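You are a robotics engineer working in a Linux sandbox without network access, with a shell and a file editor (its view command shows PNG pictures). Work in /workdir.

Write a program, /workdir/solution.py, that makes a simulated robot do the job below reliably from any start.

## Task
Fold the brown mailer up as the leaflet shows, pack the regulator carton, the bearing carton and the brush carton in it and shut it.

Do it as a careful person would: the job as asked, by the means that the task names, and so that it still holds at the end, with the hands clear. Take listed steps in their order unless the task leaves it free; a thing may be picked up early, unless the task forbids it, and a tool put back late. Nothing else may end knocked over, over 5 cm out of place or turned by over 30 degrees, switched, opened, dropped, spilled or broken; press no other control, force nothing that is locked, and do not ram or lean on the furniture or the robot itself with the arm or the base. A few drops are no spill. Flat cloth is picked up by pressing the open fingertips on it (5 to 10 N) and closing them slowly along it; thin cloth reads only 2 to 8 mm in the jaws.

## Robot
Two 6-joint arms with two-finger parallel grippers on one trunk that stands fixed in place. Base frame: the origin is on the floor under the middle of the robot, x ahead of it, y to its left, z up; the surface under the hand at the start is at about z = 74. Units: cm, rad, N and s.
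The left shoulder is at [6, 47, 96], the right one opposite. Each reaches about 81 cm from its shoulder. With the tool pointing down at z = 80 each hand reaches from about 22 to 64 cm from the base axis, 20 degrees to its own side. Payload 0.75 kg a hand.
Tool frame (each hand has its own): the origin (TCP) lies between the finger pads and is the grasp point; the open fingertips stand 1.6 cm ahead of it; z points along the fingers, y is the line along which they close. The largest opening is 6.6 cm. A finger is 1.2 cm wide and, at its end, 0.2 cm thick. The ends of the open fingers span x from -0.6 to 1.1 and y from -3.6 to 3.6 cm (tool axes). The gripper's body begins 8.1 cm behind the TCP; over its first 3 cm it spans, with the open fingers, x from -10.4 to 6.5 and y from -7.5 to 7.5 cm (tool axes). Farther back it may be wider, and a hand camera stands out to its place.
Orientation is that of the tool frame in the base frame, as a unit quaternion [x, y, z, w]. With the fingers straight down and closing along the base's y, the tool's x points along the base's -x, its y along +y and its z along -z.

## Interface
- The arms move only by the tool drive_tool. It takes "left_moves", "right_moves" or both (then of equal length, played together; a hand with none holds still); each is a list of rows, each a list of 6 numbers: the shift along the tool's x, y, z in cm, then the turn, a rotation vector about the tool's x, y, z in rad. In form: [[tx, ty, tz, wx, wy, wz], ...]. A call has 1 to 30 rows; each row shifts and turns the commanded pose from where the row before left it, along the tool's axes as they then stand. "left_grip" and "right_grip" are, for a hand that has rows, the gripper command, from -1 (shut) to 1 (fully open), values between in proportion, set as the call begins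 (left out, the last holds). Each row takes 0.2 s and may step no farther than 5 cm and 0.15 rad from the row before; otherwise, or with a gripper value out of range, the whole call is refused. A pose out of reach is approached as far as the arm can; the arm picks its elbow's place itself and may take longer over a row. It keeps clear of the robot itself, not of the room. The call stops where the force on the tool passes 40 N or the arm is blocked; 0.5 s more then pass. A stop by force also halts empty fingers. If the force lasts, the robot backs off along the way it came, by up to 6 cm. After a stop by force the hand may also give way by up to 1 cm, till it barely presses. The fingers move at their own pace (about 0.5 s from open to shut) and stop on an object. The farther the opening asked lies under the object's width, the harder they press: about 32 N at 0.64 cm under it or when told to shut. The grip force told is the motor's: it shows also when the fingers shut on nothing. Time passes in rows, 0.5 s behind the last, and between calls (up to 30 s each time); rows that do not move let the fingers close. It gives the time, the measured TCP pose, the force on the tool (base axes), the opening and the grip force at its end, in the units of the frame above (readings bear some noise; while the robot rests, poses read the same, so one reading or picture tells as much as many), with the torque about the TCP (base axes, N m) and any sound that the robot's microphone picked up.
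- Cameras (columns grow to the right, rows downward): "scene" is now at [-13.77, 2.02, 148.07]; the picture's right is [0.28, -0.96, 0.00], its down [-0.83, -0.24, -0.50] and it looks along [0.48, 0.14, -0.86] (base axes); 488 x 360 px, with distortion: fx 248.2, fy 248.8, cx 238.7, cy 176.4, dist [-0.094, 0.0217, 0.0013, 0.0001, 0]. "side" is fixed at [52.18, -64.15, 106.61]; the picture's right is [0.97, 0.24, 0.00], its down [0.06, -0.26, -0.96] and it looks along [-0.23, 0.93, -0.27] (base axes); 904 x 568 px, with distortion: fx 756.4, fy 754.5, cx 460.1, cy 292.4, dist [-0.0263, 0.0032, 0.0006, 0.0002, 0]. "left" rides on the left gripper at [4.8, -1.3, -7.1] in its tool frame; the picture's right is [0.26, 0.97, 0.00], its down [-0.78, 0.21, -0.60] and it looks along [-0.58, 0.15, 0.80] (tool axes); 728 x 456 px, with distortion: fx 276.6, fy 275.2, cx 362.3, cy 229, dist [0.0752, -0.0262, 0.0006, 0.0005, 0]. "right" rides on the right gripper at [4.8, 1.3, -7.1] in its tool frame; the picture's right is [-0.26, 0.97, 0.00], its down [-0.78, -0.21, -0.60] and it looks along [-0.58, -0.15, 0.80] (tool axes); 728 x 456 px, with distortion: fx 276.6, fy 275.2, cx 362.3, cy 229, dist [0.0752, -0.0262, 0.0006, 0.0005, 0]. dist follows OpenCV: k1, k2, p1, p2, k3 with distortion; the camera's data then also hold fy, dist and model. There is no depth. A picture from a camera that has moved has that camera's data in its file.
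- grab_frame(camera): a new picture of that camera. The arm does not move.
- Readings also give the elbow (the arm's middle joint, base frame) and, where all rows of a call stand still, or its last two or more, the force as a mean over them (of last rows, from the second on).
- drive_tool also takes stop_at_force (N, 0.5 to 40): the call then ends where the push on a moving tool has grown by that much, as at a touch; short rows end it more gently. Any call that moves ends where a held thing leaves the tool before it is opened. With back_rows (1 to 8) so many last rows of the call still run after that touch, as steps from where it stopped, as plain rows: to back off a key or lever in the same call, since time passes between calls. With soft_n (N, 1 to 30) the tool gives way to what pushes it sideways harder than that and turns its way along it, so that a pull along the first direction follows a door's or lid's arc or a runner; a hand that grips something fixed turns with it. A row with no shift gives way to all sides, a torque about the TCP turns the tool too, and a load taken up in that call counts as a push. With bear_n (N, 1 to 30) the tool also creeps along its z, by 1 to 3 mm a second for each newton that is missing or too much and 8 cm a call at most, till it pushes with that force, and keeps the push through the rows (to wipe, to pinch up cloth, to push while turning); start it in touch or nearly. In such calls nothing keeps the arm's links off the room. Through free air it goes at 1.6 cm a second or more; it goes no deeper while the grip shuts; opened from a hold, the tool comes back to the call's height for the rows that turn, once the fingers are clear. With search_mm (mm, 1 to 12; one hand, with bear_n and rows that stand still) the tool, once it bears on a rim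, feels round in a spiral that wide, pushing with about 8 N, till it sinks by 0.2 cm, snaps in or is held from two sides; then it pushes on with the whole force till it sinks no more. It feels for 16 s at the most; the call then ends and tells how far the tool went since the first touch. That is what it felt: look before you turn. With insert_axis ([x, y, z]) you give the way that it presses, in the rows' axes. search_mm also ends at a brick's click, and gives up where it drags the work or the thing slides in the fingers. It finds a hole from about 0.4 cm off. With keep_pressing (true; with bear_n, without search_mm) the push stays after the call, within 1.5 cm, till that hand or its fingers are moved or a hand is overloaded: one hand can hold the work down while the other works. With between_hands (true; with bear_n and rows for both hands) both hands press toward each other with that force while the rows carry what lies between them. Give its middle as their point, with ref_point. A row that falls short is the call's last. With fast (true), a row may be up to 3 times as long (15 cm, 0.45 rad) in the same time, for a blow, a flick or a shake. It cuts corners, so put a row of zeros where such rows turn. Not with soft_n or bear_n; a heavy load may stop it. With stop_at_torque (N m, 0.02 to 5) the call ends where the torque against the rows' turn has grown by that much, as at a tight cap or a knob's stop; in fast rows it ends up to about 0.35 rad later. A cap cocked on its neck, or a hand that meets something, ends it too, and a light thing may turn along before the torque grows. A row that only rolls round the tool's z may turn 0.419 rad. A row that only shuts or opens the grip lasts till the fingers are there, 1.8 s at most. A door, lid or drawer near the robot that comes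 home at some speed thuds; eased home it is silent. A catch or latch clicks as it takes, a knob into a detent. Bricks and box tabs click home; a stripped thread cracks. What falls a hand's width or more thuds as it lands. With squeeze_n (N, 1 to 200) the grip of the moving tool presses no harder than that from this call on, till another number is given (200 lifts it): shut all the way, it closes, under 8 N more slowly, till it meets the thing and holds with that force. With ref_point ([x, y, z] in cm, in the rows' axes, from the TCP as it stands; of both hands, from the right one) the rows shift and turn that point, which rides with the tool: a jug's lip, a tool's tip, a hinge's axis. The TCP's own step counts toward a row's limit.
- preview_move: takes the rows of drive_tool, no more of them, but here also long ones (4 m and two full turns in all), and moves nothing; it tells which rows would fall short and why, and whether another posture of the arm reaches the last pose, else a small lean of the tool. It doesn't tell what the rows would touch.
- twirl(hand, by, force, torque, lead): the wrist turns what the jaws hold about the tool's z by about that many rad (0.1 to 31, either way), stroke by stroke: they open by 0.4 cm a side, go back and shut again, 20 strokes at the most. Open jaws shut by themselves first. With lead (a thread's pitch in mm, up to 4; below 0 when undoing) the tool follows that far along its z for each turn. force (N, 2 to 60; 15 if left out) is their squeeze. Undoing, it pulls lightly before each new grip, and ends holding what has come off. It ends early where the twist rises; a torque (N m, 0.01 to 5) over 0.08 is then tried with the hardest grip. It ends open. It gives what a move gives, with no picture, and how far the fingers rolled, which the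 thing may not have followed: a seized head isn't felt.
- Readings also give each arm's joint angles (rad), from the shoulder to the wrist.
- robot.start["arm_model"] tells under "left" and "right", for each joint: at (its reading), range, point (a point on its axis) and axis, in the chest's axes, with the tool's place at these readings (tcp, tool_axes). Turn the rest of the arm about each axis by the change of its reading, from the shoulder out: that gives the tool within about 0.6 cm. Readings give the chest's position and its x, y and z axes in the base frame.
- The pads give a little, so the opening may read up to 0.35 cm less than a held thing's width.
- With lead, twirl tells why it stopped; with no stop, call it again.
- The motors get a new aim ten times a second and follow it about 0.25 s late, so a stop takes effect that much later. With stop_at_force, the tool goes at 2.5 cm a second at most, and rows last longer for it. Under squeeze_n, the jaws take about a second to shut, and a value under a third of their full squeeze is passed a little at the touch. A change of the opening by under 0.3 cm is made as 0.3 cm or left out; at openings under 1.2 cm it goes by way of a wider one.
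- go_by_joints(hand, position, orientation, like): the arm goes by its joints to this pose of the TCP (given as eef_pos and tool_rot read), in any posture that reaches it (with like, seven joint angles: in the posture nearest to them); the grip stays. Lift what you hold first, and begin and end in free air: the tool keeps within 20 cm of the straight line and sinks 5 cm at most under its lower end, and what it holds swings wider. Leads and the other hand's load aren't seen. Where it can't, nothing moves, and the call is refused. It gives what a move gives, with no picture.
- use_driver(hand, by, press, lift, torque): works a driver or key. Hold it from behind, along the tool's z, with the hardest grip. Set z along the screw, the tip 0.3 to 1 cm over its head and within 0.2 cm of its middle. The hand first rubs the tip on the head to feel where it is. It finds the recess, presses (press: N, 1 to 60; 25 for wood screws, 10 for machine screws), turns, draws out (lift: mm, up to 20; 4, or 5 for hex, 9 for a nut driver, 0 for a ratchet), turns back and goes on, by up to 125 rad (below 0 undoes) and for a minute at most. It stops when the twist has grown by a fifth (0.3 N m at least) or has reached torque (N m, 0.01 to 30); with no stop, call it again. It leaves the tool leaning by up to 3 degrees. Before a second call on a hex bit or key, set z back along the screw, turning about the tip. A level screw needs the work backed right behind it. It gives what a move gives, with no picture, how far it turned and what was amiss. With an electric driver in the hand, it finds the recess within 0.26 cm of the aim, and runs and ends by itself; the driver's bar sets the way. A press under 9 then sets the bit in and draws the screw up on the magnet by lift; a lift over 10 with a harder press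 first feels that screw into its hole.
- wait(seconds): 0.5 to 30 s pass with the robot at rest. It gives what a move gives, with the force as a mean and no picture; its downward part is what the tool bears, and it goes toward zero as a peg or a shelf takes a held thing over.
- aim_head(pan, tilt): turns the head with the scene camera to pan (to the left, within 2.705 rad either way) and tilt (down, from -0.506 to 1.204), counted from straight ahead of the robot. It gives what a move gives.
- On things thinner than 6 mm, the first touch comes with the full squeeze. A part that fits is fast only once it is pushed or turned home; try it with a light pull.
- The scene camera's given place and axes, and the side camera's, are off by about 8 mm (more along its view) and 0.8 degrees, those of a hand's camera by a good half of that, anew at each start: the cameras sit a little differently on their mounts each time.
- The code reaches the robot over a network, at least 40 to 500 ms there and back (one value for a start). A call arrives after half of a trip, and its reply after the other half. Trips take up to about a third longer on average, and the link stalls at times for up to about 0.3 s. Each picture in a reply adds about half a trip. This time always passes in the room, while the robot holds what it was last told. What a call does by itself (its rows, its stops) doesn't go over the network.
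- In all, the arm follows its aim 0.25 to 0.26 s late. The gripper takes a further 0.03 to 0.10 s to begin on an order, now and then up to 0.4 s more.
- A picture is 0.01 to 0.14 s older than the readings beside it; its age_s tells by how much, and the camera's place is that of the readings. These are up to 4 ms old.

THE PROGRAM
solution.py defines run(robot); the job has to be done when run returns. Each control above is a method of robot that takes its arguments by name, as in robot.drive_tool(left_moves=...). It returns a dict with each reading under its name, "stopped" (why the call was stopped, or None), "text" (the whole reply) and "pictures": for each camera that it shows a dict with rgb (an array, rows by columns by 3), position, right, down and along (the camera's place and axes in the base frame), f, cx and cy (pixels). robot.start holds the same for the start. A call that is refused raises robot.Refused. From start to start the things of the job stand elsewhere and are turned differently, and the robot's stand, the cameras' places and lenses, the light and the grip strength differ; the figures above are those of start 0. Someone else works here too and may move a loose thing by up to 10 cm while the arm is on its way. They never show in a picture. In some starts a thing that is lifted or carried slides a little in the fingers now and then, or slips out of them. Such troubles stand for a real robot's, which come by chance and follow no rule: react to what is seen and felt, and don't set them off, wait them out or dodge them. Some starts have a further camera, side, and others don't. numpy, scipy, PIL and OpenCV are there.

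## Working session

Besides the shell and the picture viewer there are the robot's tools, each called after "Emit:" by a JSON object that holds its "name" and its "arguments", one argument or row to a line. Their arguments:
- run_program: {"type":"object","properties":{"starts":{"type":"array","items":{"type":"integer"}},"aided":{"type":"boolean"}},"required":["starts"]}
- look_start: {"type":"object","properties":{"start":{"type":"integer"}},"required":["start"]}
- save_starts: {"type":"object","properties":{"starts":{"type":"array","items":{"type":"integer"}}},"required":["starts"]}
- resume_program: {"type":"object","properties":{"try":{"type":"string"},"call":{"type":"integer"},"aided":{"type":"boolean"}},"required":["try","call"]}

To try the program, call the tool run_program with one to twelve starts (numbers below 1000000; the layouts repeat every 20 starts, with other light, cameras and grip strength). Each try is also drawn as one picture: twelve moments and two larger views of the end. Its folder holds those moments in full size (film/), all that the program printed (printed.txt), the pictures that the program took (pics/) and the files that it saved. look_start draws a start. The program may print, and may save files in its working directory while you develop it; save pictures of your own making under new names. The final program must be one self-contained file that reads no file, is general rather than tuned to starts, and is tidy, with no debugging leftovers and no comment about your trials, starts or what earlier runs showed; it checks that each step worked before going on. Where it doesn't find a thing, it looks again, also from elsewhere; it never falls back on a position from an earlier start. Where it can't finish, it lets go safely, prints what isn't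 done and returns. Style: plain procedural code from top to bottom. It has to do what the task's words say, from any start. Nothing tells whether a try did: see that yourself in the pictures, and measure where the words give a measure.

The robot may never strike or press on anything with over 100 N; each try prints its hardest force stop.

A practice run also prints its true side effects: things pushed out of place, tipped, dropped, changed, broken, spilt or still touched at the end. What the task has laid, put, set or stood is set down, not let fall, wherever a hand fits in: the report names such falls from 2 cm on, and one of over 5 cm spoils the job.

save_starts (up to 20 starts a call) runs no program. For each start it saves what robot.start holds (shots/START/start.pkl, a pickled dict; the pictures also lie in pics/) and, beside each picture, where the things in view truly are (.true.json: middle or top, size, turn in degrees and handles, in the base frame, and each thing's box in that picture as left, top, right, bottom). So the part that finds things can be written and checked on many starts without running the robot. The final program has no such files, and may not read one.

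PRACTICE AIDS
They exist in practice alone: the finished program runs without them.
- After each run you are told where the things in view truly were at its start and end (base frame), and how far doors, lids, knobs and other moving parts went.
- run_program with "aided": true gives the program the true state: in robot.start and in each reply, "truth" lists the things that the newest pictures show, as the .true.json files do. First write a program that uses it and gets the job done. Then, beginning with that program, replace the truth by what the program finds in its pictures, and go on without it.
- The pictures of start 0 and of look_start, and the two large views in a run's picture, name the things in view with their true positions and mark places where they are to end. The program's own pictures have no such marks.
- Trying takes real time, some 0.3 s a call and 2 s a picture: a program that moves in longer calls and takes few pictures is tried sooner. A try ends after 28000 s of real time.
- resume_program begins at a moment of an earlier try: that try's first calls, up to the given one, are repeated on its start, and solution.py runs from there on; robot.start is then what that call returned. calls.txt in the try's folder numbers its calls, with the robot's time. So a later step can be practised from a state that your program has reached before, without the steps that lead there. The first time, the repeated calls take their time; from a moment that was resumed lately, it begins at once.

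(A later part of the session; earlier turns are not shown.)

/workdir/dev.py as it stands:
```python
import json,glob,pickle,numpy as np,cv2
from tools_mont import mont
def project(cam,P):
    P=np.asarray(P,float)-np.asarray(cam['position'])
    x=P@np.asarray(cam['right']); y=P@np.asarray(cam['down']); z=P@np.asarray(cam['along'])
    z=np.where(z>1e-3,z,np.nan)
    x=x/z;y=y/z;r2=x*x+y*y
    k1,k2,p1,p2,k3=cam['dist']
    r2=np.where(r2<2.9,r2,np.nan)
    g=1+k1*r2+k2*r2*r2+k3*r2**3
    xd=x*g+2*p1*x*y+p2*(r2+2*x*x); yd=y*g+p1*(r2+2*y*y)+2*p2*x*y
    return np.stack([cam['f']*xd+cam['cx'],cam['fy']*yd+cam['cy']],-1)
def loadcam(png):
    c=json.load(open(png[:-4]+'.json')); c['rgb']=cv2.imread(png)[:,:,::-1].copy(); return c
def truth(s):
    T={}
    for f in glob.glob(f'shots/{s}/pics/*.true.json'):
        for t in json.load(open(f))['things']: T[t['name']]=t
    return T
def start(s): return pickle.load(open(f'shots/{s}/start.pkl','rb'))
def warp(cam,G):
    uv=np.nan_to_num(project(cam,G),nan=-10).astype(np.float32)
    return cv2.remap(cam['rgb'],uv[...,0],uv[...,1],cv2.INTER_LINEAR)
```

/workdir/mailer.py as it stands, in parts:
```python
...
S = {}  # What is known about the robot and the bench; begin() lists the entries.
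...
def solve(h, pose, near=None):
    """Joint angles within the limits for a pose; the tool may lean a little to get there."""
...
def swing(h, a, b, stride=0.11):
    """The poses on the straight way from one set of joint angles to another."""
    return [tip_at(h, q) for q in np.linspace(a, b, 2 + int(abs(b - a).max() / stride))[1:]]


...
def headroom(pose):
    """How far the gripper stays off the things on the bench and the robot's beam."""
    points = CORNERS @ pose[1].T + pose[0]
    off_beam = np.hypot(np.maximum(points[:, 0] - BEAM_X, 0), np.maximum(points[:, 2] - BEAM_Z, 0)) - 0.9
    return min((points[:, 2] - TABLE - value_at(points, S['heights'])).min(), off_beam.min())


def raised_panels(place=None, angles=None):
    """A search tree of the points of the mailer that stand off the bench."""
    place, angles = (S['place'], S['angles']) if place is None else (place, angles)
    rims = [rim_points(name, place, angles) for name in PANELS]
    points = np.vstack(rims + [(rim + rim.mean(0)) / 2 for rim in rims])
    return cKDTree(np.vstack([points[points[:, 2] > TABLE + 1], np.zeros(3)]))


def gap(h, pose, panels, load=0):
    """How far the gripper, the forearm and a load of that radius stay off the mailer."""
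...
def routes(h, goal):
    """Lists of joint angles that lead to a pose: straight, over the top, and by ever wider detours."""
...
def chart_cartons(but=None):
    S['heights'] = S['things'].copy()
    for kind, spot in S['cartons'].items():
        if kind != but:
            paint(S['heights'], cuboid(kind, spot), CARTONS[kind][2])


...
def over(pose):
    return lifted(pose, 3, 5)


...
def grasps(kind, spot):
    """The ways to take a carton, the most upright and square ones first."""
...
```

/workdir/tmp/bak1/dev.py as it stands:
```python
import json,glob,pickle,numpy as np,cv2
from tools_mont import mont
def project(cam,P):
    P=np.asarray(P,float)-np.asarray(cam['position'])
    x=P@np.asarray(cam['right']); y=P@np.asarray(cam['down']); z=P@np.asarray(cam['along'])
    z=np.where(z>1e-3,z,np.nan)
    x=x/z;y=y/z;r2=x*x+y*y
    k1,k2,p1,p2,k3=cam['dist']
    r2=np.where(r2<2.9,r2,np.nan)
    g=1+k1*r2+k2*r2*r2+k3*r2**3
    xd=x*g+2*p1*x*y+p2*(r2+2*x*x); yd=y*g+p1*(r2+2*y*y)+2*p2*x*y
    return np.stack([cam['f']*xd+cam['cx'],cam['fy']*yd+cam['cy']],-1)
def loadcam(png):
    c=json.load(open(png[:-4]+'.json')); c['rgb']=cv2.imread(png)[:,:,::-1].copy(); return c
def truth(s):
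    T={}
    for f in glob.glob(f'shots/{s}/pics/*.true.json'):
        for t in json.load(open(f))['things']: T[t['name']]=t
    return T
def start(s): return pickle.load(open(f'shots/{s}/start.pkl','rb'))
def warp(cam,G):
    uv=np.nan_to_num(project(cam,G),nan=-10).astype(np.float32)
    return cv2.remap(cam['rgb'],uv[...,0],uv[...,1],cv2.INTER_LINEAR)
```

Emit:
{"name": "resume_program", "arguments": {
  "try": "runs/075_start100",
  "call": 406,
  "aided": true
}}

```text
start 100: the program ran to its end; ended at 900 s after 3 calls; force stops 0; side effects: none; picture: runs/077_start100/film.png
truly, at the start (base frame, cm): brown mailer middle [28.9, 13.6, 74.1], turned -48.0 degrees; regulator carton middle [49.3, -6.3, 75.0], turned 87.0 degrees; brown mailer inside top [29.2, 13.8, 74.3], turned -48.0 degrees; bearing carton middle [58.9, 16.7, 74.8], turned 136.0 degrees; brush carton middle [57.7, 5.0, 74.8], turned -144.0 degrees; brown mailer left lid wing middle [35.5, 33.3, 74.1], turned to 0.0 degrees (shut 90.0, open 0.0); brown mailer lid middle [42.4, 25.6, 74.1], turned to -0.0 degrees (shut 90.0, open 0.0); brown mailer tuck flap middle [48.7, 31.4, 74.1], turned to -0.0 degrees (shut 90.0, open 0.0); brown mailer left back ear middle [28.2, 27.8, 74.1], turned to 0.0 degrees (shut 90.0, open 0.0); mailer leaflet middle [61.8, 38.0, 87.3], turned -51.0 degrees; brown mailer back wall middle [35.7, 19.7, 74.1], turned to -0.0 degrees (shut 90.0, open 0.0); brown mailer right front ear middle [29.6, -0.6, 74.1], turned to -0.0 degrees (shut 90.0, open 0.0); brown mailer right lid wing middle [49.2, 18.0, 74.1], turned to 0.0 degrees (shut 90.0, open 0.0); brown mailer left outer wall middle [20.7, 22.7, 74.1], turned to -0.0 degrees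 (shut 90.0, open 0.0); brown mailer right wall top middle [39.7, 1.6, 74.1], turned to 0.0 degrees (shut 90.0, open 0.0); brown mailer right outer wall middle [37.2, 4.4, 74.1], turned to -0.0 degrees (shut 90.0, open 0.0)
truly, at the end (base frame, cm): brown mailer middle [33.8, 1.6, 74.1], turned -89.0 degrees; regulator carton middle [53.2, -7.8, 75.0], turned 89.0 degrees; brown mailer inside top [34.2, 1.6, 74.3], turned -89.0 degrees; bearing carton middle [60.5, 13.8, 74.8], turned 157.0 degrees; brush carton middle [57.7, 5.0, 74.8], turned -144.0 degrees; brown mailer right lid wing middle [39.7, -8.6, 86.5], turned to 0.6 degrees (shut 90.0, open 0.0); brown mailer right wall top middle [33.9, -6.9, 81.1], turned to 80.0 degrees (shut 90.0, open 0.0); brown mailer right outer wall middle [33.9, -7.2, 77.6], turned to 89.7 degrees (shut 90.0, open 0.0); brown mailer right front ear middle [30.8, -7.0, 77.5], turned to 89.5 degrees (shut 90.0, open 0.0); brown mailer right inner wall middle [33.9, -6.5, 77.8], turned to 99.3 degrees (shut 90.0, open 0.0); brown mailer right back ear middle [37.1, -6.9, 77.5], turned to 89.5 degrees (shut 90.0, open 0.0); brown mailer tuck flap middle [39.0, 1.7, 95.1], turned to 10.8 degrees (shut 90.0, open 0.0); brown mailer lid middle [39.5, 1.7, 86.5], turned to 0.5 degrees (shut 90.0, open 0.0); brown mailer front wall middle [28.1, 1.5, 77.6], turned to 90.0 degrees (shut 90.0, open 0.0); brown mailer left lid wing middle [39.4, 11.9, 86.5], turned to -0.7 degrees (shut 90.0, open 0.0); brown mailer back wall middle [39.5, 1.7, 77.6], turned to 89.3 degrees (shut 90.0, open 0.0)
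truly, parts that move: brown mailer left lid wing turns from 90 (shut) to 0 (open) degrees: 0 at the start, -1 to 1.1 on the way, -0.7 at the end; brown mailer lid turns from 90 (shut) to 0 (open) degrees: -0 at the start, -0.2 to 10.7 on the way, 0.5 at the end; brown mailer tuck flap turns from 90 (shut) to 0 (open) degrees: -0 at the start, -13.3 to 84 on the way, 10.8 at the end; brown mailer left back ear turns from 90 (shut) to 0 (open) degrees: 0 at the start, -62.8 to 170 on the way, 89.5 at the end; brown mailer back wall turns from 90 (shut) to 0 (open) degrees: -0 at the start, -0.1 to 159.4 on the way, 89.3 at the end; brown mailer right front ear turns from 90 (shut) to 0 (open) degrees: -0 at the start, -17.7 to 152.3 on the way, 89.5 at the end; brown mailer right lid wing turns from 90 (shut) to 0 (open) degrees: 0 at the start, 0 to 1.1 on the way, 0.6 at the end; brown mailer left outer wall turns from 90 (shut) to 0 (open) degrees: -0 at the start, -0.8 to 90.4 on the way, 89.7 at the end
898.5
('left', [30.2, 33.18, 97.47], [0.757, 0.653, -0.013, 0.034], 6.57, [-0.2, -0.2, -2.1], [0.483, -0.253, 0.0, 2.135, 0.052, 1.208, -1.253])
('right', [30.49, -19.94, 90.33], [-0.684, 0.689, 0.165, 0.174], 6.61, [2.0, 1.4, -0.3], [0.634, 0.002, 0.0, 2.211, 0.6, 0.709, -1.353])
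scene [('brown mailer', [33.8, 1.6, 74.1], -89.0, 0), ('regulator carton', [53.2, -7.8, 75.0], 89.0, 0), ('bearing carton', [60.5, 13.8, 74.8], 157.0, 0), ('brush carton', [57.7, 5.0, 74.8], -144.0, 0)]
left [('brown mailer', [33.8, 1.6, 74.1], -89.0, 0), ('regulator carton', [53.2, -7.8, 75.0], 89.0, 0), ('bearing carton', [60.5, 13.8, 74.8], 157.0, 0), ('brush carton', [57.7, 5.0, 74.8], -144.0, 0)]
right [('brown mailer', [33.8, 1.6, 74.1], -89.0, 0), ('regulator carton', [53.2, -7.8, 75.0], 89.0, 0), ('bearing carton', [60.5, 13.8, 74.8], 157.0, 0), ('brush carton', [57.7, 5.0, 74.8], -144.0, 0)]
```

```bash
cd /workdir && cat > tmp/route.py <<'E'
import sys, pickle, glob, numpy as np
sys.path.insert(0,'/workdir')
import mailer as M
from mailer import *
np.set_printoptions(precision=1,suppress=True,linewidth=200)
s,d=pickle.load(open('runs/076_start100/mk_12.pkl','rb')); S.update(s)
print(S['place'],S['cartons'],{k:round(v) for k,v in S['angles'].items() if k in ('back','lid','tuck')})
h='right'
for dx in ((0,0,0),(0.3,0,0),(-0.3,0,0),(0,0.3,0),(0,-0.3,0),(0,0,0.03),(0,0,-0.03)):
    spot=S['cartons']['regulator']+dx
    job=next(grasps('regulator',spot)); goal=over(job['pose']); chart_cartons(); panels=raised_panels()
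    print(dx,{k:job[k] for k in ('hand','lean','mount','tilt')},'q',solve(h,goal).round(2))
    best=(np.inf,)
    for i,route in enumerate(routes(h,goal)):
        path=[pose for a,b in zip(route,route[1:]) for pose in swing(h,a,b,0.09)]
        g=np.array([gap(h,p,panels) for p in path]); hr=np.array([headroom(p) for p in path]); c=np.minimum(g,hr)
        risk=(np.maximum(0,0.8-c)**2).sum()
        if risk<0.8*best[0]: best=(risk,i,len(path),g.min(),hr.min()); bp=path; bg=g
        if risk<0.1: break
    print('   ',np.round(best,2))
    if dx==(0,0,0): print(bg)
E
python tmp/route.py; sed -n 429,431p runs/076_start100/log.txt; awk '$1>=418 && $1<=422' runs/076_start100/calls.txt
```

```text
[33.6  2.1 -1.6] {'regulator': array([53. , -8. , -1.6]), 'bearing': array([62.4, 19.7,  5.6]), 'brush': array([57.4,  5. ,  3.8])} {'back': 88, 'lid': 3, 'tuck': 15}
(0, 0, 0) {'hand': 'right', 'lean': 12, 'mount': 1, 'tilt': 0} q [0.6 0.9 0.9 0.2 1.2 2.1]
    [ 0.   0.  39.   0.9 12.3]
[8.1 7.6 7.2 6.8 6.4 6.1 5.8 5.5 5.1 4.3 3.5 2.8 2.1 1.5 1.1 0.9 0.9 1.2 1.7 2.3 3.  3.8 4.5 4.6 4.7 4.8 4.9 5.  5.2 5.3 5.4 5.5 5.7 5.9 6.1 6.2 6.2 6.3 6.5]
(0.3, 0, 0) {'hand': 'right', 'lean': 12, 'mount': 1, 'tilt': 0} q [0.6 0.9 0.8 0.2 1.3 2.1]
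    [ 0.   0.  39.   0.9 12.3]
(-0.3, 0, 0) {'hand': 'right', 'lean': 12, 'mount': 1, 'tilt': 0} q [0.6 0.9 0.9 0.2 1.2 2.1]
    [ 0.   0.  39.   0.8 12.3]
(0, 0.3, 0) {'hand': 'right', 'lean': 12, 'mount': 1, 'tilt': 0} q [0.6 0.9 0.9 0.2 1.3 2.1]
    [ 0.   0.  39.   0.9 12.3]
(0, -0.3, 0) {'hand': 'right', 'lean': 12, 'mount': 1, 'tilt': 0} q [0.6 0.9 0.9 0.2 1.2 2.1]
    [ 0.   0.  39.   0.9 12.3]
(0, 0, 0.03) {'hand': 'right', 'lean': 12, 'mount': 1, 'tilt': 0} q [0.6 0.9 0.8 0.2 1.3 2.1]
    [ 0.   0.  39.   0.9 12.3]
(0, 0, -0.03) {'hand': 'right', 'lean': 12, 'mount': 1, 'tilt': 0} q [0.6 0.9 0.9 0.2 1.2 2.1]
    [ 0.   0.  40.   0.8 12.3]
419 travel:818 l [-31. -3.4 22.1] e [-0. -0.3 0.1] F [1 0 -3] w 6.57 
421 travel:818 r [13.2 19.4 8.6] e [-0. 0.1 -0.1] F [4 -5 0] w 6.61 
 view 47 approach:1067 right regulator 0.78 [53.04 -7.75 88.32] true ([53.2, -7.7, 75.0], 88.0)
418 893.6 s grab_frame
419 896.3 s drive_tool
420 903.1 s drive_tool
421 905.9 s drive_tool
422 906.1 s grab_frame
```

Emit:
{"name": "resume_program", "arguments": {
  "try": "runs/075_start100",
  "call": 407,
  "aided": true
}}

```text
start 100: the program ran to its end; ended at 907 s after 3 calls; force stops 0; side effects: none; picture: runs/078_start100/film.png
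truly, at the start (base frame, cm): brown mailer middle [28.9, 13.6, 74.1], turned -48.0 degrees; regulator carton middle [49.3, -6.3, 75.0], turned 87.0 degrees; brown mailer inside top [29.2, 13.8, 74.3], turned -48.0 degrees; bearing carton middle [58.9, 16.7, 74.8], turned 136.0 degrees; brush carton middle [57.7, 5.0, 74.8], turned -144.0 degrees; brown mailer left lid wing middle [35.5, 33.3, 74.1], turned to 0.0 degrees (shut 90.0, open 0.0); brown mailer lid middle [42.4, 25.6, 74.1], turned to -0.0 degrees (shut 90.0, open 0.0); brown mailer tuck flap middle [48.7, 31.4, 74.1], turned to -0.0 degrees (shut 90.0, open 0.0); brown mailer left back ear middle [28.2, 27.8, 74.1], turned to 0.0 degrees (shut 90.0, open 0.0); mailer leaflet middle [61.8, 38.0, 87.3], turned -51.0 degrees; brown mailer back wall middle [35.7, 19.7, 74.1], turned to -0.0 degrees (shut 90.0, open 0.0); brown mailer right front ear middle [29.6, -0.6, 74.1], turned to -0.0 degrees (shut 90.0, open 0.0); brown mailer right lid wing middle [49.2, 18.0, 74.1], turned to 0.0 degrees (shut 90.0, open 0.0); brown mailer left outer wall middle [20.7, 22.7, 74.1], turned to -0.0 degrees (shut 90.0, open 0.0); brown mailer right wall top middle [39.7, 1.6, 74.1], turned to 0.0 degrees (shut 90.0, open 0.0); brown mailer right outer wall middle [37.2, 4.4, 74.1], turned to -0.0 degrees (shut 90.0, open 0.0)
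truly, at the end (base frame, cm): brown mailer middle [38.5, 3.1, 79.7], turned -88.0 degrees; regulator carton middle [53.2, -7.8, 75.0], turned 89.0 degrees; brown mailer inside top [38.7, 3.1, 79.3], turned -88.0 degrees; bearing carton middle [60.5, 13.8, 74.8], turned 157.0 degrees; brush carton middle [57.7, 5.0, 74.8], turned -144.0 degrees; brown mailer right wall top middle [45.6, -5.2, 81.0], turned to 80.0 degrees (shut 90.0, open 0.0); brown mailer right outer wall middle [42.2, -5.7, 80.3], turned to 89.7 degrees (shut 90.0, open 0.0); brown mailer right lid wing middle [52.0, -6.8, 76.4], turned to 0.5 degrees (shut 90.0, open 0.0); brown mailer right back ear middle [42.6, -5.3, 77.2], turned to 89.5 degrees (shut 90.0, open 0.0); large heat sink middle [54.8, -20.6, 75.4], turned -39.0 degrees; brown mailer front wall middle [40.8, 3.1, 85.9], turned to 90.0 degrees (shut 90.0, open 0.0); brown mailer lid middle [51.7, 3.4, 76.4], turned to 0.9 degrees (shut 90.0, open 0.0); lead frame middle [63.2, -13.9, 74.4], turned -53.0 degrees; brown mailer back wall middle [43.0, 3.2, 74.7], turned to 89.6 degrees (shut 90.0, open 0.0); brown mailer tuck flap middle [60.0, 3.7, 78.6], turned to 10.4 degrees (shut 90.0, open 0.0); brown mailer left wall top middle [45.1, 11.8, 81.0], turned to 80.0 degrees (shut 90.0, open 0.0)
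truly, parts that move: brown mailer left lid wing turns from 90 (shut) to 0 (open) degrees: 0 at the start, -0.7 to 0 on the way, -0.7 at the end; brown mailer lid turns from 90 (shut) to 0 (open) degrees: -0 at the start, -0 to 0.9 on the way, 0.9 at the end; brown mailer tuck flap turns from 90 (shut) to 0 (open) degrees: -0 at the start, -0 to 10.8 on the way, 10.4 at the end; brown mailer left back ear turns from 90 (shut) to 0 (open) degrees: 0 at the start, 0 to 0 on the way, 0 at the end; brown mailer back wall turns from 90 (shut) to 0 (open) degrees: -0 at the start, -0 to 89.6 on the way, 89.6 at the end; brown mailer right front ear turns from 90 (shut) to 0 (open) degrees: -0 at the start, -0 to 89.5 on the way, 89.5 at the end; brown mailer right lid wing turns from 90 (shut) to 0 (open) degrees: 0 at the start, 0 to 0.6 on the way, 0.5 at the end; brown mailer left outer wall turns from 90 (shut) to 0 (open) degrees: -0 at the start, -0 to -0 on the way, -0 at the end
905.3
('left', [30.31, 33.18, 97.67], [0.757, 0.653, -0.013, 0.036], 6.57, [0.3, -0.5, -1.2], [0.482, -0.255, 0.0, 2.129, 0.052, 1.21, -1.253])
('right', [48.87, -11.53, 86.7], [0.4, 0.907, 0.119, -0.059], 6.61, [-5.3, -3.9, 0.3], [0.613, 0.707, 0.0, 1.168, 0.246, 1.133, 1.353])
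scene [('brown mailer', [38.8, 3.3, 80.0], -89.0, 82), ('regulator carton', [53.2, -7.8, 75.0], 89.0, 0), ('bearing carton', [60.5, 13.8, 74.8], 157.0, 0), ('brush carton', [57.7, 5.0, 74.8], -144.0, 0)]
left [('brown mailer', [38.5, 3.1, 79.7], -88.0, 79), ('regulator carton', [53.2, -7.8, 75.0], 89.0, 0), ('bearing carton', [60.5, 13.8, 74.8], 157.0, 0), ('brush carton', [57.7, 5.0, 74.8], -144.0, 0)]
right [('brown mailer', [38.5, 3.1, 79.7], -88.0, 79), ('regulator carton', [53.2, -7.8, 75.0], 89.0, 0), ('bearing carton', [60.5, 13.8, 74.8], 157.0, 0), ('brush carton', [57.7, 5.0, 74.8], -144.0, 0)]
```

```bash
cd /workdir && for f in runs/06[89]*/log.txt runs/07*/log.txt; do awk -v f=${f:5:12} '/ lower_onto:.* w 0\.0 /{l=$0} / rake:/{n++; if ($0 ~ /view/) {print f, p, "|", q, "|", $5,$6,$7,$8,$9,$10,$11,$12,$13,$14; n=0} else if (n==2) {p=$3" "$4$5" "$6} else if (n==3) {q=$0; sub(/^[0-9]+ rake:[0-9]+ . /,"",q)}}' $f; done | cut -c1-210; cat dry2.py | head -60
```

```text
069_start8/l l [-3.129.7 3.6] | [-3. 29.8 3.] e [0.2 0.2 0.4] F [1 1 1] w 0.0  | brush 0.7 [65.19 12.19 242.91] true ([65.2, 12.1, 74.8], -117.0)
069_start8/l l [-10.32.8 3.6] | [-10. 32.6 2.5] e [-0. -0.1 -0.1] F [-2 -2 1] w 0.0  | brush 0.27 [63.89 12.88 62.04] true ([63.0, 13.3, 75.8], -118.0)
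070_start0/l l [-1.925.3 2.1] | [-6.8 19.1 2.] e [0.3 0.1 -0.1] F [6 7 4] w 0.0 bru[51.7, 9.7, 74.8]-143/0  | brush 0.77 [51.47 9.86 216.45] true ([51.7, 9.8, 74.8], -143.0)
070_start8/l l [-2.30.4 2.4] | [-7.2 23.8 2.3] e [-0.1 0. -0.1] F [5 7 6] w 0.0 bru[55.7, 10.5, 74.8]-119/0  | brush 0.73 [55.66 10.5 240.64] true ([55.6, 10.5, 74.8], -119.0)
071_start14/ r [9.29.3 2.2] | [13.4 22.4 2.1] e [-0.5 -0. -0.1] F [-6 7 4] w 0.0 bru[54.3, -12.4, 74.8]-43/0  | brush 0.72 [54.4 -12.43 316.42] true ([54.3, -12.5, 74.8], -43.0)
073_start20/ l [-2.525.2 2.1] | [-7.3 18.8 2.] e [0.4 0.1 -0.1] F [5 6 5] w 0.0 bru[51.6, 9.6, 74.8]-144/0  | brush 0.76 [51.43 9.49 216.44] true ([51.6, 9.6, 74.8], -144.0)
073_start39/ r [16.533.2 2.7] | [22.3 26.5 1.7] e [0.1 -0.5 -0.9] F [-1 3 0] w 0.0 reg[62.0, -18.8, 76.7]-50/52  | regulator 0.84 [63.2 -17.57 310.32] true ([63.4, -17.6, 75.0], -50.0)
073_start39/ r [19.130.6 2.5] | [23.1 22.7 0.8] e [0.3 -0.6 -1.6] F [-2 6 -2] w 0.0 reg[61.3, -18.5, 75.0]-45/0  | regulator 0.82 [61.07 -18.48 314.98] true ([61.3, -18.5, 75.0], -45.0)
076_start100 l [-2.124.9 2.] | [-7.8 18.1 0.3] e [-0.6 -0.5 -1.7] F [4 6 -2] w 0.0 bru[54.6, 8.3, 75.8]-143/90  | brush 0.37 [54.73 8.12 37.07] true ([54.6, 8.3, 75.8], -143.0)
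"""Geometric dry run of mailer.py: python dry2.py START"""
import sys, pickle, traceback, numpy as np
import mailer as M
from mailer import S, SIDE, vec, rz, Rotation
from dev import start, truth
from scipy.spatial import cKDTree
def hexa(a, b, n=0.7):
    out = []
    for t in np.linspace(0, 1, max(2, int(abs(a[4]-b[4])/n)+2)):
        x0, x1, y0, y1, z = np.array(a)*(1-t)+np.array(b)*t
        X, Y = np.meshgrid(np.linspace(x0, x1, max(2, int(abs(x1-x0)/n)+2)), np.linspace(y0, y1, max(2, int(abs(y1-y0)/n)+2))); k = np.ones(X.shape, bool)
        if 0 < t < 1: k[1:-1, 1:-1] = False
        out.append(np.c_[X[k], Y[k], np.full(k.sum(), z)])
    return np.vstack(out)
FING = np.vstack([hexa((-.6, .6, 0, .2, 1.6), (-2.6, 3.0, 0.1, 2.5, -3.7), .5), hexa((-2.6, 3.0, .1, 2.5, -3.7), (-2.6, 3.0, .1, 2.5, -8), .8)])
BODY = np.vstack([hexa((-3.5, 3.5, -7.5, 7.5, -8), (-3.5, 3.5, -7.5, 7.5, -10.5)), hexa((3.5, 6.5, -2.8, 2.8, -8), (3.5, 6.5, -2.8, 2.8, -10)), hexa((-12, -4, -2.7, 2.7, -9.3), (-12, -4, -2.7, 2.7, -14)), hexa((-3, 3, -3, 3, -10.5), (-3, 3, -3, 3, -22), 1.2)])
def cloud(p, R, w):
    F = np.vstack([FING+[0, w/2, 0], (FING+[0, w/2, 0])*[1, -1, 1]]); return F@R.T+p, BODY@R.T+p
def pdist(P, name):
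    R, t = M.placed(name, S['place'], S['angles']); Q = (P-t)@R; A = np.array(M.PANELS[name][3], float); B = np.roll(A, -1, 0); D = B-A
    d = Q[:, None, :2]-A; k = np.clip((d*D).sum(-1)/((D*D).sum(-1)+1e-9), 0, 1); e = np.linalg.norm(d-k[..., None]*D, axis=-1).min(1)
    cr = ((A[:, 1] > Q[:, None, 1]) != (B[:, 1] > Q[:, None, 1])) & (d[..., 0] < D[:, 0]*d[..., 1]/np.where(D[:, 1] == 0, 1e-9, D[:, 1])); e[cr.sum(1) % 2 == 1] = 0
    return np.hypot(e, Q[:, 2]-0.15).min()-0.15
BAD, W, C = {}, {h: 6.6 for h in SIDE}, dict(t=0, calls=0, pics=0, stage=0, margin=0.45)
def callers(): return [f.name for f in traceback.extract_stack() if f.filename.endswith('mailer.py')][::-1]
def move(h, path, jaws=None, step=3.0, free=False, **o):
    plan = M.plan_rows(h, M.fill_in(h, path, step)); st = callers(); C['t'] += 0.2 * len(plan) + 0.7; C['calls'] += 1; worst = {}
    def low(k, v): worst[h[0] + k] = min(worst.get(h[0] + k, 99), v)
    for a, b in zip(plan, plan[1:]):
        if np.linalg.norm(a[2][0] - b[2][0]) > 5 or np.linalg.norm(M.rotation_between(a[2][1], b[2][1])) > 0.15: print('!!! ROW TOO LONG', st[:2])
    if jaws is not None: W[h] = jaws or {'rock': 6.1, 'roll_side': 0.85, 'pinch': 0.2}.get(st[0], W[h] if st[0] == 'put' else M.CARTONS[C['kind']][1] - 0.1 if st[0] == 'pick' else 0)
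    other = cKDTree(np.vstack(cloud(*M.tcp_at(M.OTHER[h], S['aim'][M.OTHER[h]]), W[M.OTHER[h]])))
    for q, *_ in plan[1::2] + plan[-1:]:
        F, B = cloud(*M.tcp_at(h, q), W[h]); A = np.vstack([F, B]); e, w = M.links(h, q)[:2]
        low(':reach', 60.6 - np.linalg.norm(w - M.shoulder(h))); low(':q5', abs(q[4]) * 5); low(':table', B[:, 2].min() - 76); low(':hands', other.query(A, distance_upper_bound=5)[0].min())
        low(':beam', np.hypot(np.maximum(A[:, 0] - 17.7, 0), np.maximum(A[:, 2] - 83.3, 0)).min())
        ring = np.array([(3.2*np.cos(t), 3.2*np.sin(t), -1) for t in np.arange(0, 6.2, 0.8)] + [(0, 0, -3.4)]); Q = np.vstack([A[::5], (np.linspace(w, e, 9)[:, None] + ring).reshape(-1, 3)]); H = M.value_at(Q, S['heights'])
        if (H > 3).any(): low(':stand', ((Q[:, 2] - 74 - H)[H > 3]).min() / 2.4 - 1)
        for name in M.PANELS:
            if M.rim_points(name, S['place'], S['angles'])[:, 2].max() > 74.5 and (st[0] in ('goto', 'travel') or st[0] in ('put', 'pack', 'pick', 'rock')):
                low('b:' + name, pdist(B, name))
                if st[0] in ('goto', 'travel'): low('f:' + name, pdist(F, name))
    for k, v in worst.items():
        if v < C['margin']: d = BAD.setdefault((C['stage'], '<'.join(st[:2])), {}); d[k] = min(d.get(k, 9), round(float(v), 1))
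    S['aim'][h], S['lead'][h], S['command'][h], S['push'][h] = plan[-1]; q = S['aim'][h] - S['offset'][h]; p, R = M.tcp_at(h, q)
    if st[0] == 'roll_side' and o.get('squeeze_n') == 8: S['clicks'] = 2
    S['reading'] = {**S['reading'], h + '_eef_pos': p, h + '_tool_rot': Rotation.from_matrix(R).as_quat(), h + '_joint angles': np.insert(q, 2, 0), h + '_grip_width': W[h], h + '_moment': M.tcp_at(h, q)[1][:, 0] * 0 + C.get('moment', 0)}
    return True
class Robot:
    Refused = KeyError
    def grab_frame(s, camera): C['pics'] += 1; return {'pictures': {camera: s.start['pictures']['scene']}}
def patch(n):
    T = truth(n); robot = Robot(); robot.start = start(n); M.begin(robot); pick = M.pick; place = lambda t: vec(*t['centre'][:2], np.radians(t['yaw']))
    straddle = M.straddle; M.straddle = lambda h, panel, spare: (C.update(moment=-rz(S['place'][2]) @ np.cross(M.EDGES[panel][1], M.UP)), straddle(h, panel, spare))[1]
    M.move = move; M.locate = lambda *a: True; M.reconsider = lambda *a: False; M.seen_in_tray = lambda *a: 9
    M.find_mailer = lambda pic, span: (1, place(T['brown mailer']) if span == 180 else S['place'])
    M.find_carton = lambda pic, kind, near: (1, near if near is not None else S['cartons'].get(kind, place(T[kind + ' carton'])))
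    M.pick = lambda kind, job: (C.update(kind=kind), pick(kind, job))[1]
    M.chart_things = lambda pic, inland: (lambda H: H * ((inland > 2) | (H > 3)))(np.load(f'tmp/relief_{n}.npy'))
if __name__ == '__main__':
```

Emit:
{"name": "resume_program", "arguments": {
  "try": "runs/075_start101",
  "call": 445,
  "aided": true
}}

```text
start 101: the program ran to its end; ended at 896 s after 3 calls; force stops 0; side effects: kit regulator is still touched; picture: runs/079_start101/film.png
truly, at the start (base frame, cm): brown mailer middle [26.4, 20.6, 74.1], turned -35.0 degrees; regulator carton middle [51.1, 1.4, 75.0], turned -86.0 degrees; brown mailer inside top [26.6, 21.0, 74.3], turned -35.0 degrees; bearing carton middle [33.4, -9.2, 74.8], turned -171.0 degrees; brush carton middle [57.8, 17.3, 74.8], turned -51.0 degrees; brown mailer back wall middle [31.7, 28.1, 74.1], turned to -0.0 degrees (shut 90.0, open 0.0); brown mailer lid middle [36.8, 35.4, 74.1], turned to -0.0 degrees (shut 90.0, open 0.0); brown mailer right lid wing middle [45.2, 29.5, 74.1], turned to 0.0 degrees (shut 90.0, open 0.0); brown mailer right back ear middle [40.6, 21.6, 74.1], turned to 0.0 degrees (shut 90.0, open 0.0); brown mailer left lid wing middle [28.4, 41.3, 74.1], turned to 0.0 degrees (shut 90.0, open 0.0); brown mailer left back ear middle [22.6, 34.3, 74.1], turned to 0.0 degrees (shut 90.0, open 0.0); brown mailer tuck flap middle [41.7, 42.4, 74.1], turned to -0.0 degrees (shut 90.0, open 0.0); brown mailer right outer wall middle [36.5, 13.6, 74.1], turned to -0.0 degrees (shut 90.0, open 0.0); brown mailer left outer wall middle [16.3, 27.7, 74.1], turned to -0.0 degrees (shut 90.0, open 0.0); brown mailer right front ear middle [30.3, 7.0, 74.1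], turned to -0.0 degrees (shut 90.0, open 0.0); brown mailer right wall top middle [39.6, 11.4, 74.1], turned to 0.0 degrees (shut 90.0, open 0.0)
truly, at the end (base frame, cm): brown mailer middle [34.2, 1.7, 74.1], turned -89.0 degrees; regulator carton middle [33.3, 5.3, 81.3], turned 3.0 degrees; brown mailer inside top [34.6, 1.7, 74.3], turned -89.0 degrees; bearing carton middle [43.9, -23.1, 74.8], turned -179.0 degrees; brush carton middle [59.1, 18.9, 74.8], turned -89.0 degrees; brown mailer left wall top middle [33.9, 10.2, 81.1], turned to 80.1 degrees (shut 90.0, open 0.0); brown mailer left inner wall middle [34.0, 9.8, 77.8], turned to 99.2 degrees (shut 90.0, open 0.0); brown mailer front wall middle [28.5, 1.5, 77.6], turned to 89.5 degrees (shut 90.0, open 0.0); brown mailer left front ear middle [30.8, 10.1, 77.5], turned to 89.5 degrees (shut 90.0, open 0.0); brown mailer left outer wall middle [33.9, 10.5, 77.6], turned to 89.7 degrees (shut 90.0, open 0.0); brown mailer lid middle [39.9, 1.8, 86.5], turned to 0.5 degrees (shut 90.0, open 0.0); brown mailer left back ear middle [37.1, 10.3, 77.5], turned to 89.5 degrees (shut 90.0, open 0.0); brown mailer back wall middle [39.9, 1.8, 77.6], turned to 89.3 degrees (shut 90.0, open 0.0); brown mailer left lid wing middle [39.7, 12.1, 86.5], turned to -0.8 degrees (shut 90.0, open 0.0); brown mailer right wall top middle [34.4, -6.8, 81.1], turned to 79.4 degrees (shut 90.0, open 0.0); brown mailer right inner wall middle [34.4, -6.5, 77.8], turned to 99.9 degrees (shut 90.0, open 0.0)
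truly, parts that move: brown mailer back wall turns from 90 (shut) to 0 (open) degrees: -0 at the start, -0.1 to 157 on the way, 89.3 at the end; brown mailer lid turns from 90 (shut) to 0 (open) degrees: -0 at the start, -1.4 to 12 on the way, 0.5 at the end; brown mailer right lid wing turns from 90 (shut) to 0 (open) degrees: 0 at the start, 0 to 0.2 on the way, 0.1 at the end; brown mailer right back ear turns from 90 (shut) to 0 (open) degrees: 0 at the start, -54.9 to 155.8 on the way, 89.5 at the end; brown mailer left lid wing turns from 90 (shut) to 0 (open) degrees: 0 at the start, -1 to 1.1 on the way, -0.8 at the end; brown mailer left back ear turns from 90 (shut) to 0 (open) degrees: 0 at the start, -54.9 to 169.9 on the way, 89.5 at the end; brown mailer tuck flap turns from 90 (shut) to 0 (open) degrees: -0 at the start, -15 to 86.5 on the way, 10.5 at the end; brown mailer right outer wall turns from 90 (shut) to 0 (open) degrees: -0 at the start, -0.7 to 90.3 on the way, 89.7 at the end
895.2
('left', [32.12, 4.82, 83.75], [0.998, -0.006, 0.008, -0.059], 5.13, [0.6, -1.2, 1.5], [1.045, 0.696, 0.0, 1.274, -0.079, 1.267, -2.08])
('right', [31.41, -33.25, 98.08], [0.752, -0.658, 0.011, -0.046], 6.59, [-0.4, 1.1, 0.0], [0.487, -0.253, 0.0, 2.114, 0.012, 1.189, -1.222])
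scene [('brown mailer', [34.2, 1.7, 74.1], -89.0, 0), ('regulator carton', [33.3, 5.3, 81.3], 3.0, 31), ('bearing carton', [43.9, -23.1, 74.8], -179.0, 0), ('brush carton', [59.1, 18.9, 74.8], -89.0, 0)]
left [('brown mailer', [34.2, 1.7, 74.1], -89.0, 0), ('regulator carton', [33.3, 5.3, 81.3], 3.0, 31), ('bearing carton', [43.9, -23.1, 74.8], -179.0, 0), ('brush carton', [59.1, 18.9, 74.8], -89.0, 0)]
right [('brown mailer', [34.2, 1.7, 74.1], -89.0, 0), ('regulator carton', [33.3, 5.3, 81.3], 3.0, 31), ('bearing carton', [43.9, -23.1, 74.8], -179.0, 0), ('brush carton', [59.1, 18.9, 74.8], -89.0, 0)]
```

Emit:
{"name": "resume_program", "arguments": {
  "try": "runs/075_start101",
  "call": 450,
  "aided": true
}}

```text
start 101: the program ran to its end; ended at 902 s after 3 calls; force stops 0; side effects: kit regulator is still touched; mailer left inner is still touched; picture: runs/080_start101/film.png
truly, at the start (base frame, cm): brown mailer middle [26.4, 20.6, 74.1], turned -35.0 degrees; regulator carton middle [51.1, 1.4, 75.0], turned -86.0 degrees; brown mailer inside top [26.6, 21.0, 74.3], turned -35.0 degrees; bearing carton middle [33.4, -9.2, 74.8], turned -171.0 degrees; brush carton middle [57.8, 17.3, 74.8], turned -51.0 degrees; brown mailer back wall middle [31.7, 28.1, 74.1], turned to -0.0 degrees (shut 90.0, open 0.0); brown mailer lid middle [36.8, 35.4, 74.1], turned to -0.0 degrees (shut 90.0, open 0.0); brown mailer right lid wing middle [45.2, 29.5, 74.1], turned to 0.0 degrees (shut 90.0, open 0.0); brown mailer right back ear middle [40.6, 21.6, 74.1], turned to 0.0 degrees (shut 90.0, open 0.0); brown mailer left lid wing middle [28.4, 41.3, 74.1], turned to 0.0 degrees (shut 90.0, open 0.0); brown mailer left back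 ear middle [22.6, 34.3, 74.1], turned to 0.0 degrees (shut 90.0, open 0.0); brown mailer tuck flap middle [41.7, 42.4, 74.1], turned to -0.0 degrees (shut 90.0, open 0.0); brown mailer right outer wall middle [36.5, 13.6, 74.1], turned to -0.0 degrees (shut 90.0, open 0.0); brown mailer left outer wall middle [16.3, 27.7, 74.1], turned to -0.0 degrees (shut 90.0, open 0.0); brown mailer right front ear middle [30.3, 7.0, 74.1], turned to -0.0 degrees (shut 90.0, open 0.0); brown mailer right wall top middle [39.6, 11.4, 74.1], turned to 0.0 degrees (shut 90.0, open 0.0)
truly, at the end (base frame, cm): brown mailer middle [34.2, 1.7, 74.1], turned -89.0 degrees; regulator carton middle [33.4, 5.3, 75.4], turned -1.0 degrees; brown mailer inside top [34.6, 1.7, 74.3], turned -89.0 degrees; bearing carton middle [43.9, -23.1, 74.8], turned -179.0 degrees; brush carton middle [59.1, 18.9, 74.8], turned -89.0 degrees; brown mailer front wall middle [28.5, 1.5, 77.6], turned to 89.5 degrees (shut 90.0, open 0.0); brown mailer left front ear middle [30.8, 10.1, 77.5], turned to 89.5 degrees (shut 90.0, open 0.0); brown mailer left inner wall middle [34.0, 9.8, 77.8], turned to 99.2 degrees (shut 90.0, open 0.0); brown mailer left outer wall middle [33.9, 10.5, 77.6], turned to 89.7 degrees (shut 90.0, open 0.0); brown mailer left wall top middle [34.0, 10.2, 81.1], turned to 80.1 degrees (shut 90.0, open 0.0); brown mailer left back ear middle [37.1, 10.3, 77.5], turned to 89.5 degrees (shut 90.0, open 0.0); brown mailer back wall middle [39.9, 1.8, 77.6], turned to 89.3 degrees (shut 90.0, open 0.0); brown mailer right inner wall middle [34.4, -6.5, 77.8], turned to 99.9 degrees (shut 90.0, open 0.0); brown mailer right outer wall middle [34.4, -7.2, 77.6], turned to 89.7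 degrees (shut 90.0, open 0.0); brown mailer lid middle [39.9, 1.8, 86.5], turned to 0.5 degrees (shut 90.0, open 0.0); brown mailer right wall top middle [34.4, -6.8, 81.1], turned to 79.4 degrees (shut 90.0, open 0.0)
truly, parts that move: brown mailer back wall turns from 90 (shut) to 0 (open) degrees: -0 at the start, -0 to 89.3 on the way, 89.3 at the end; brown mailer lid turns from 90 (shut) to 0 (open) degrees: -0 at the start, -0 to 0.5 on the way, 0.5 at the end; brown mailer right lid wing turns from 90 (shut) to 0 (open) degrees: 0 at the start, 0 to 0 on the way, 0 at the end; brown mailer right back ear turns from 90 (shut) to 0 (open) degrees: 0 at the start, 0 to 0 on the way, 0 at the end; brown mailer left lid wing turns from 90 (shut) to 0 (open) degrees: 0 at the start, -0.8 to 0 on the way, -0.8 at the end; brown mailer left back ear turns from 90 (shut) to 0 (open) degrees: 0 at the start, 0 to 89.5 on the way, 89.5 at the end; brown mailer tuck flap turns from 90 (shut) to 0 (open) degrees: -0 at the start, -0 to -0 on the way, -0 at the end; brown mailer right outer wall turns from 90 (shut) to 0 (open) degrees: -0 at the start, -0 to 89.7 on the way, 89.7 at the end
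901.5
('left', [31.73, 4.96, 77.11], [0.998, -0.005, 0.005, -0.062], 5.21, [-1.7, 1.9, 12.3], [1.051, 0.803, 0.0, 1.316, -0.079, 1.126, -2.065])
('right', [31.41, -33.25, 98.09], [0.752, -0.658, 0.011, -0.046], 6.59, [-0.4, 1.1, 0.1], [0.487, -0.253, 0.0, 2.114, 0.012, 1.189, -1.222])
scene [('brown mailer', [34.2, 1.7, 74.1], -89.0, 0), ('regulator carton', [33.4, 5.3, 75.4], -1.0, 2), ('bearing carton', [43.9, -23.1, 74.8], -179.0, 0), ('brush carton', [59.1, 18.9, 74.8], -89.0, 0)]
left [('brown mailer', [34.2, 1.7, 74.1], -89.0, 0), ('regulator carton', [33.4, 5.3, 75.4], -1.0, 2), ('bearing carton', [43.9, -23.1, 74.8], -179.0, 0), ('brush carton', [59.1, 18.9, 74.8], -89.0, 0)]
right [('brown mailer', [34.2, 1.7, 74.1], -89.0, 0), ('regulator carton', [33.4, 5.3, 75.4], -1.0, 2), ('bearing carton', [43.9, -23.1, 74.8], -179.0, 0), ('brush carton', [59.1, 18.9, 74.8], -89.0, 0)]
```

```bash
cd /workdir; awk '$1>=442 && $1<=456' runs/075_start101/calls.txt | tr '\n' ';'; echo; awk '/MARK 12/{f=1} /MARK 13/{f=0} f' runs/076_start101/log.txt | cut -c1-150 | sed -n 2,32p; sed -n 60,80p dry2.py
```

```text
442 890.1 s drive_tool;443 892.9 s drive_tool;444 894.0 s drive_tool;445 895.2 s drive_tool;446 896.5 s drive_tool;447 897.3 s drive_tool;448 898.2 s drive_tool;449 899.2 s drive_tool;450 901.5 s drive_tool;451 903.1 s drive_tool;452 904.4 s drive_tool;453 904.5 s grab_frame;454 907.3 s drive_tool;455 912.4 s drive_tool;456 912.5 s grab_frame;
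386 travel:818 r [35.1 -1.6 22.1] e [-0. 0. 0.1] F [0 0 -3] w 6.59 
388 travel:818 l [-2.6 20.5 8.1] e [0. 0.3 -0.2] F [1 0 2] w 6.59 
 view 50 approach:1067 left regulator 0.87 [5.5100e+01 6.0000e-02 2.9216e+02] true ([55.4, 0.0, 75.0], -67.0)
 pick regulator hand=left lean=30 mount=1 tilt=0 None
390 lower_onto:1090 l [-0.5 21.4 4.3] e [-0.1 0.1 -0.1] F [-4 -6 1] w 6.59 
391 lower_onto:1090 l [-0.3 21.4 3.1] e [0.1 0. 0.2] F [-3 -3 1] w 6.59 
 view 51 lower_onto:1091 left regulator 0.81 [5.5080e+01 3.0000e-02 2.9228e+02] true ([55.4, 0.0, 75.0], -67.0)
393 lower_onto:1095 l [-0.3 21.5 2.1] e [0.1 0.1 0.3] F [-2 -3 2] w 6.59 
394 lower_onto:1095 l [-0.3 21.6 1.1] e [0.2 0.2 0.2] F [0 0 1] w 6.59 
395 pick:1103 l [-0.2 21.5 1.1] e [0.1 -0.1 -0.1] F [2 3 2] w 5.13 
396 pick:1105 l [-0.9 20.5 3.7] e [-0.4 -0.8 -1.8] F [-1 1 -3] w 5.13 reg[54.6, 0.7, 77.5]-68/3 
399 travel:818 l [-18.8 -2.7 8.5] e [0.2 0.3 0.4] F [-2 -3 1] w 5.13 reg[32.8, 20.9, 81.8]2/30 
400 put:1117 l [-3.3 -1.7 11.5] e [-0.3 -0.2 -0.2] F [-3 -2 1] w 5.13 reg[33.0, 5.4, 84.7]3/32 
401 put:1122 l [-2.8 -1.4 10.5] e [0.2 0.1 -0.] F [2 2 0] w 5.13 reg[33.3, 4.9, 83.7]2/31 
402 put:1122 l [-2.8 -1.4 7.9] e [0.2 0.1 0.] F [2 0 1] w 5.13 reg[33.3, 4.9, 81.2]2/31 
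403 put:1122 l [-3. -1.4 6.] e [0. 0.1 0.1] F [1 0 1] w 5.13 reg[33.3, 5.1, 79.2]2/31 
404 put:1122 l [-3.1 -1.5 5.1] e [-0.1 0. 0.1] F [1 1 1] w 5.13 reg[33.2, 5.2, 78.3]2/31 
405 put:1122 l [-3.1 -1.5 4.4] e [-0.1 -0. 0.1] F [-3 -2 4] w 5.13 reg[33.2, 5.2, 77.6]2/31 
406 put:1124 l [-3.1 -1.7 4.1] e [-0.1 -0.2 -0.1] F [-4 -2 4] w 5.17 
407 put:1127 l [-3. -1.7 1.3] e [-0. -0.2 -0.2] F [-2 -2 8] w 5.24 reg[33.5, 4.9, 75.3]-2/1 
408 put:1130 l [-2.9 -1.6 3.1] e [0.1 -0.1 -0.3] F [1 1 -3] w 5.85 @33.5,1.9,74.1 -93/0 
409 put:1132 l [-2.9 -1.6 11.3] e [0.1 -0.1 -0.4] F [-1 0 -2] w 5.85 
 view 52 in tray regulator 19.96 
411 pack:1246 l [-18.7 -2.9 8.3] e [0.3 0.1 0.2] F [1 1 1] w 5.85 
412 glance:865 l [-20.9 -2.6 15.1] e [0.1 -0.1 0.1] F [1 4 0] w 6.55 
 view 53 glance:867 left wrong=0.7 [32.68 2.62 -95.82] lid=3.9 err [-0.82 0.72 -2.82] 
414 travel:818 l [-29.9 -5.7 21.9] e [0.1 0. -0.1] F [-1 -1 -2] w 6.55 
415 travel:818 r [21.1 -2.4 14.8] e [0.1 0.1 -0.2] F [0 1 2] w 6.59 
416 glance:865 r [21. -2.5 14.8] e [-0. 0. -0.2] F [-1 -1 0] w 6.59 
 view 54 glance:867 right wrong=3.5 [32.77 1.67 -93.29] lid=3.9 err [-0.73 -0.23 -0.29] 
if __name__ == '__main__':
    n = int(sys.argv[1]); patch(n % 20); first = 0
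    if len(sys.argv) > 2:
        s, _ = pickle.load(open(sys.argv[2], 'rb')); S.update(s); first = int(sys.argv[2][-6:-4]); C['margin'] = 1.2; W.update({h: M.width(h) for h in SIDE})
    try:
        for C['stage'] in range(first, int(sys.argv[3]) if len(sys.argv) > 3 else len(M.STEPS)): M.STEPS[C['stage']][1]()
    except Exception as e: print('FAILED', [(f.name, f.lineno) for f in traceback.extract_tb(e.__traceback__)][1:], repr(e))
    for k, v in BAD.items(): print('  ', *k, ' '.join(f'{a}={b}' for a, b in v.items()))
    print('time', round(C['t']), 'calls', C['calls'], 'pics', C['pics'])
```

Emit:
{"name": "resume_program", "arguments": {
  "try": "runs/075_start101",
  "call": 451,
  "aided": true
}}

```text
start 101: the program ran to its end; ended at 904 s after 3 calls; force stops 0; side effects: none; picture: runs/081_start101/film.png
truly, at the start (base frame, cm): brown mailer middle [26.4, 20.6, 74.1], turned -35.0 degrees; regulator carton middle [51.1, 1.4, 75.0], turned -86.0 degrees; brown mailer inside top [26.6, 21.0, 74.3], turned -35.0 degrees; bearing carton middle [33.4, -9.2, 74.8], turned -171.0 degrees; brush carton middle [57.8, 17.3, 74.8], turned -51.0 degrees; brown mailer back wall middle [31.7, 28.1, 74.1], turned to -0.0 degrees (shut 90.0, open 0.0); brown mailer lid middle [36.8, 35.4, 74.1], turned to -0.0 degrees (shut 90.0, open 0.0); brown mailer right lid wing middle [45.2, 29.5, 74.1], turned to 0.0 degrees (shut 90.0, open 0.0); brown mailer right back ear middle [40.6, 21.6, 74.1], turned to 0.0 degrees (shut 90.0, open 0.0); brown mailer left lid wing middle [28.4, 41.3, 74.1], turned to 0.0 degrees (shut 90.0, open 0.0); brown mailer left back ear middle [22.6, 34.3, 74.1], turned to 0.0 degrees (shut 90.0, open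 0.0); brown mailer tuck flap middle [41.7, 42.4, 74.1], turned to -0.0 degrees (shut 90.0, open 0.0); brown mailer right outer wall middle [36.5, 13.6, 74.1], turned to -0.0 degrees (shut 90.0, open 0.0); brown mailer left outer wall middle [16.3, 27.7, 74.1], turned to -0.0 degrees (shut 90.0, open 0.0); brown mailer right front ear middle [30.3, 7.0, 74.1], turned to -0.0 degrees (shut 90.0, open 0.0); brown mailer right wall top middle [39.6, 11.4, 74.1], turned to 0.0 degrees (shut 90.0, open 0.0)
truly, at the end (base frame, cm): brown mailer middle [33.6, 2.1, 74.1], turned -93.0 degrees; regulator carton middle [33.1, 5.5, 75.3], turned -5.0 degrees; brown mailer inside top [34.0, 2.1, 74.3], turned -93.0 degrees; bearing carton middle [43.9, -23.1, 74.8], turned -179.0 degrees; brush carton middle [59.1, 18.9, 74.8], turned -89.0 degrees; brown mailer front wall middle [27.9, 2.4, 77.6], turned to 89.5 degrees (shut 90.0, open 0.0); brown mailer left inner wall middle [33.9, 10.3, 77.8], turned to 99.2 degrees (shut 90.0, open 0.0); brown mailer left front ear middle [30.8, 10.8, 77.5], turned to 89.5 degrees (shut 90.0, open 0.0); brown mailer left wall top middle [33.9, 10.6, 81.1], turned to 80.1 degrees (shut 90.0, open 0.0); brown mailer left outer wall middle [34.0, 11.0, 77.6], turned to 89.7 degrees (shut 90.0, open 0.0); brown mailer left back ear middle [37.1, 10.5, 77.5], turned to 89.5 degrees (shut 90.0, open 0.0); brown mailer back wall middle [39.3, 1.9, 77.6], turned to 89.3 degrees (shut 90.0, open 0.0); brown mailer lid middle [39.3, 1.9, 86.5], turned to 0.4 degrees (shut 90.0, open 0.0); brown mailer right inner wall middle [33.2, -6.0, 77.8], turned to 99.9 degrees (shut 90.0, open 0.0); brown mailer right front ear middle [30.0, -6.2, 77.5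], turned to 89.5 degrees (shut 90.0, open 0.0); brown mailer right wall top middle [33.2, -6.4, 81.1], turned to 79.4 degrees (shut 90.0, open 0.0)
truly, parts that move: brown mailer back wall turns from 90 (shut) to 0 (open) degrees: -0 at the start, -0 to 89.3 on the way, 89.3 at the end; brown mailer lid turns from 90 (shut) to 0 (open) degrees: -0 at the start, -0 to 0.5 on the way, 0.4 at the end; brown mailer right lid wing turns from 90 (shut) to 0 (open) degrees: 0 at the start, 0 to 0 on the way, 0 at the end; brown mailer right back ear turns from 90 (shut) to 0 (open) degrees: 0 at the start, 0 to 0 on the way, 0 at the end; brown mailer left lid wing turns from 90 (shut) to 0 (open) degrees: 0 at the start, 0 to 0 on the way, 0 at the end; brown mailer left back ear turns from 90 (shut) to 0 (open) degrees: 0 at the start, 0 to 89.5 on the way, 89.5 at the end; brown mailer tuck flap turns from 90 (shut) to 0 (open) degrees: -0 at the start, -0 to -0 on the way, -0 at the end; brown mailer right outer wall turns from 90 (shut) to 0 (open) degrees: -0 at the start, -0 to 89.7 on the way, 89.7 at the end
903.1
('left', [31.85, 4.98, 78.83], [0.998, -0.004, 0.003, -0.065], 5.79, [0.7, -1.2, -1.8], [1.049, 0.777, 0.0, 1.3, -0.077, 1.175, -2.07])
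('right', [31.41, -33.25, 98.09], [0.752, -0.658, 0.011, -0.046], 6.59, [-0.4, 1.1, 0.1], [0.487, -0.253, 0.0, 2.112, 0.012, 1.189, -1.222])
scene [('brown mailer', [33.6, 2.1, 74.1], -93.0, 0), ('regulator carton', [33.1, 5.5, 75.3], -5.0, 0), ('bearing carton', [43.9, -23.1, 74.8], -179.0, 0), ('brush carton', [59.1, 18.9, 74.8], -89.0, 0)]
left [('brown mailer', [33.6, 2.1, 74.1], -93.0, 0), ('regulator carton', [33.1, 5.5, 75.3], -5.0, 0), ('bearing carton', [43.9, -23.1, 74.8], -179.0, 0), ('brush carton', [59.1, 18.9, 74.8], -89.0, 0)]
right [('brown mailer', [33.6, 2.1, 74.1], -93.0, 0), ('regulator carton', [33.1, 5.5, 75.3], -5.0, 0), ('bearing carton', [43.9, -23.1, 74.8], -179.0, 0), ('brush carton', [59.1, 18.9, 74.8], -89.0, 0)]
```

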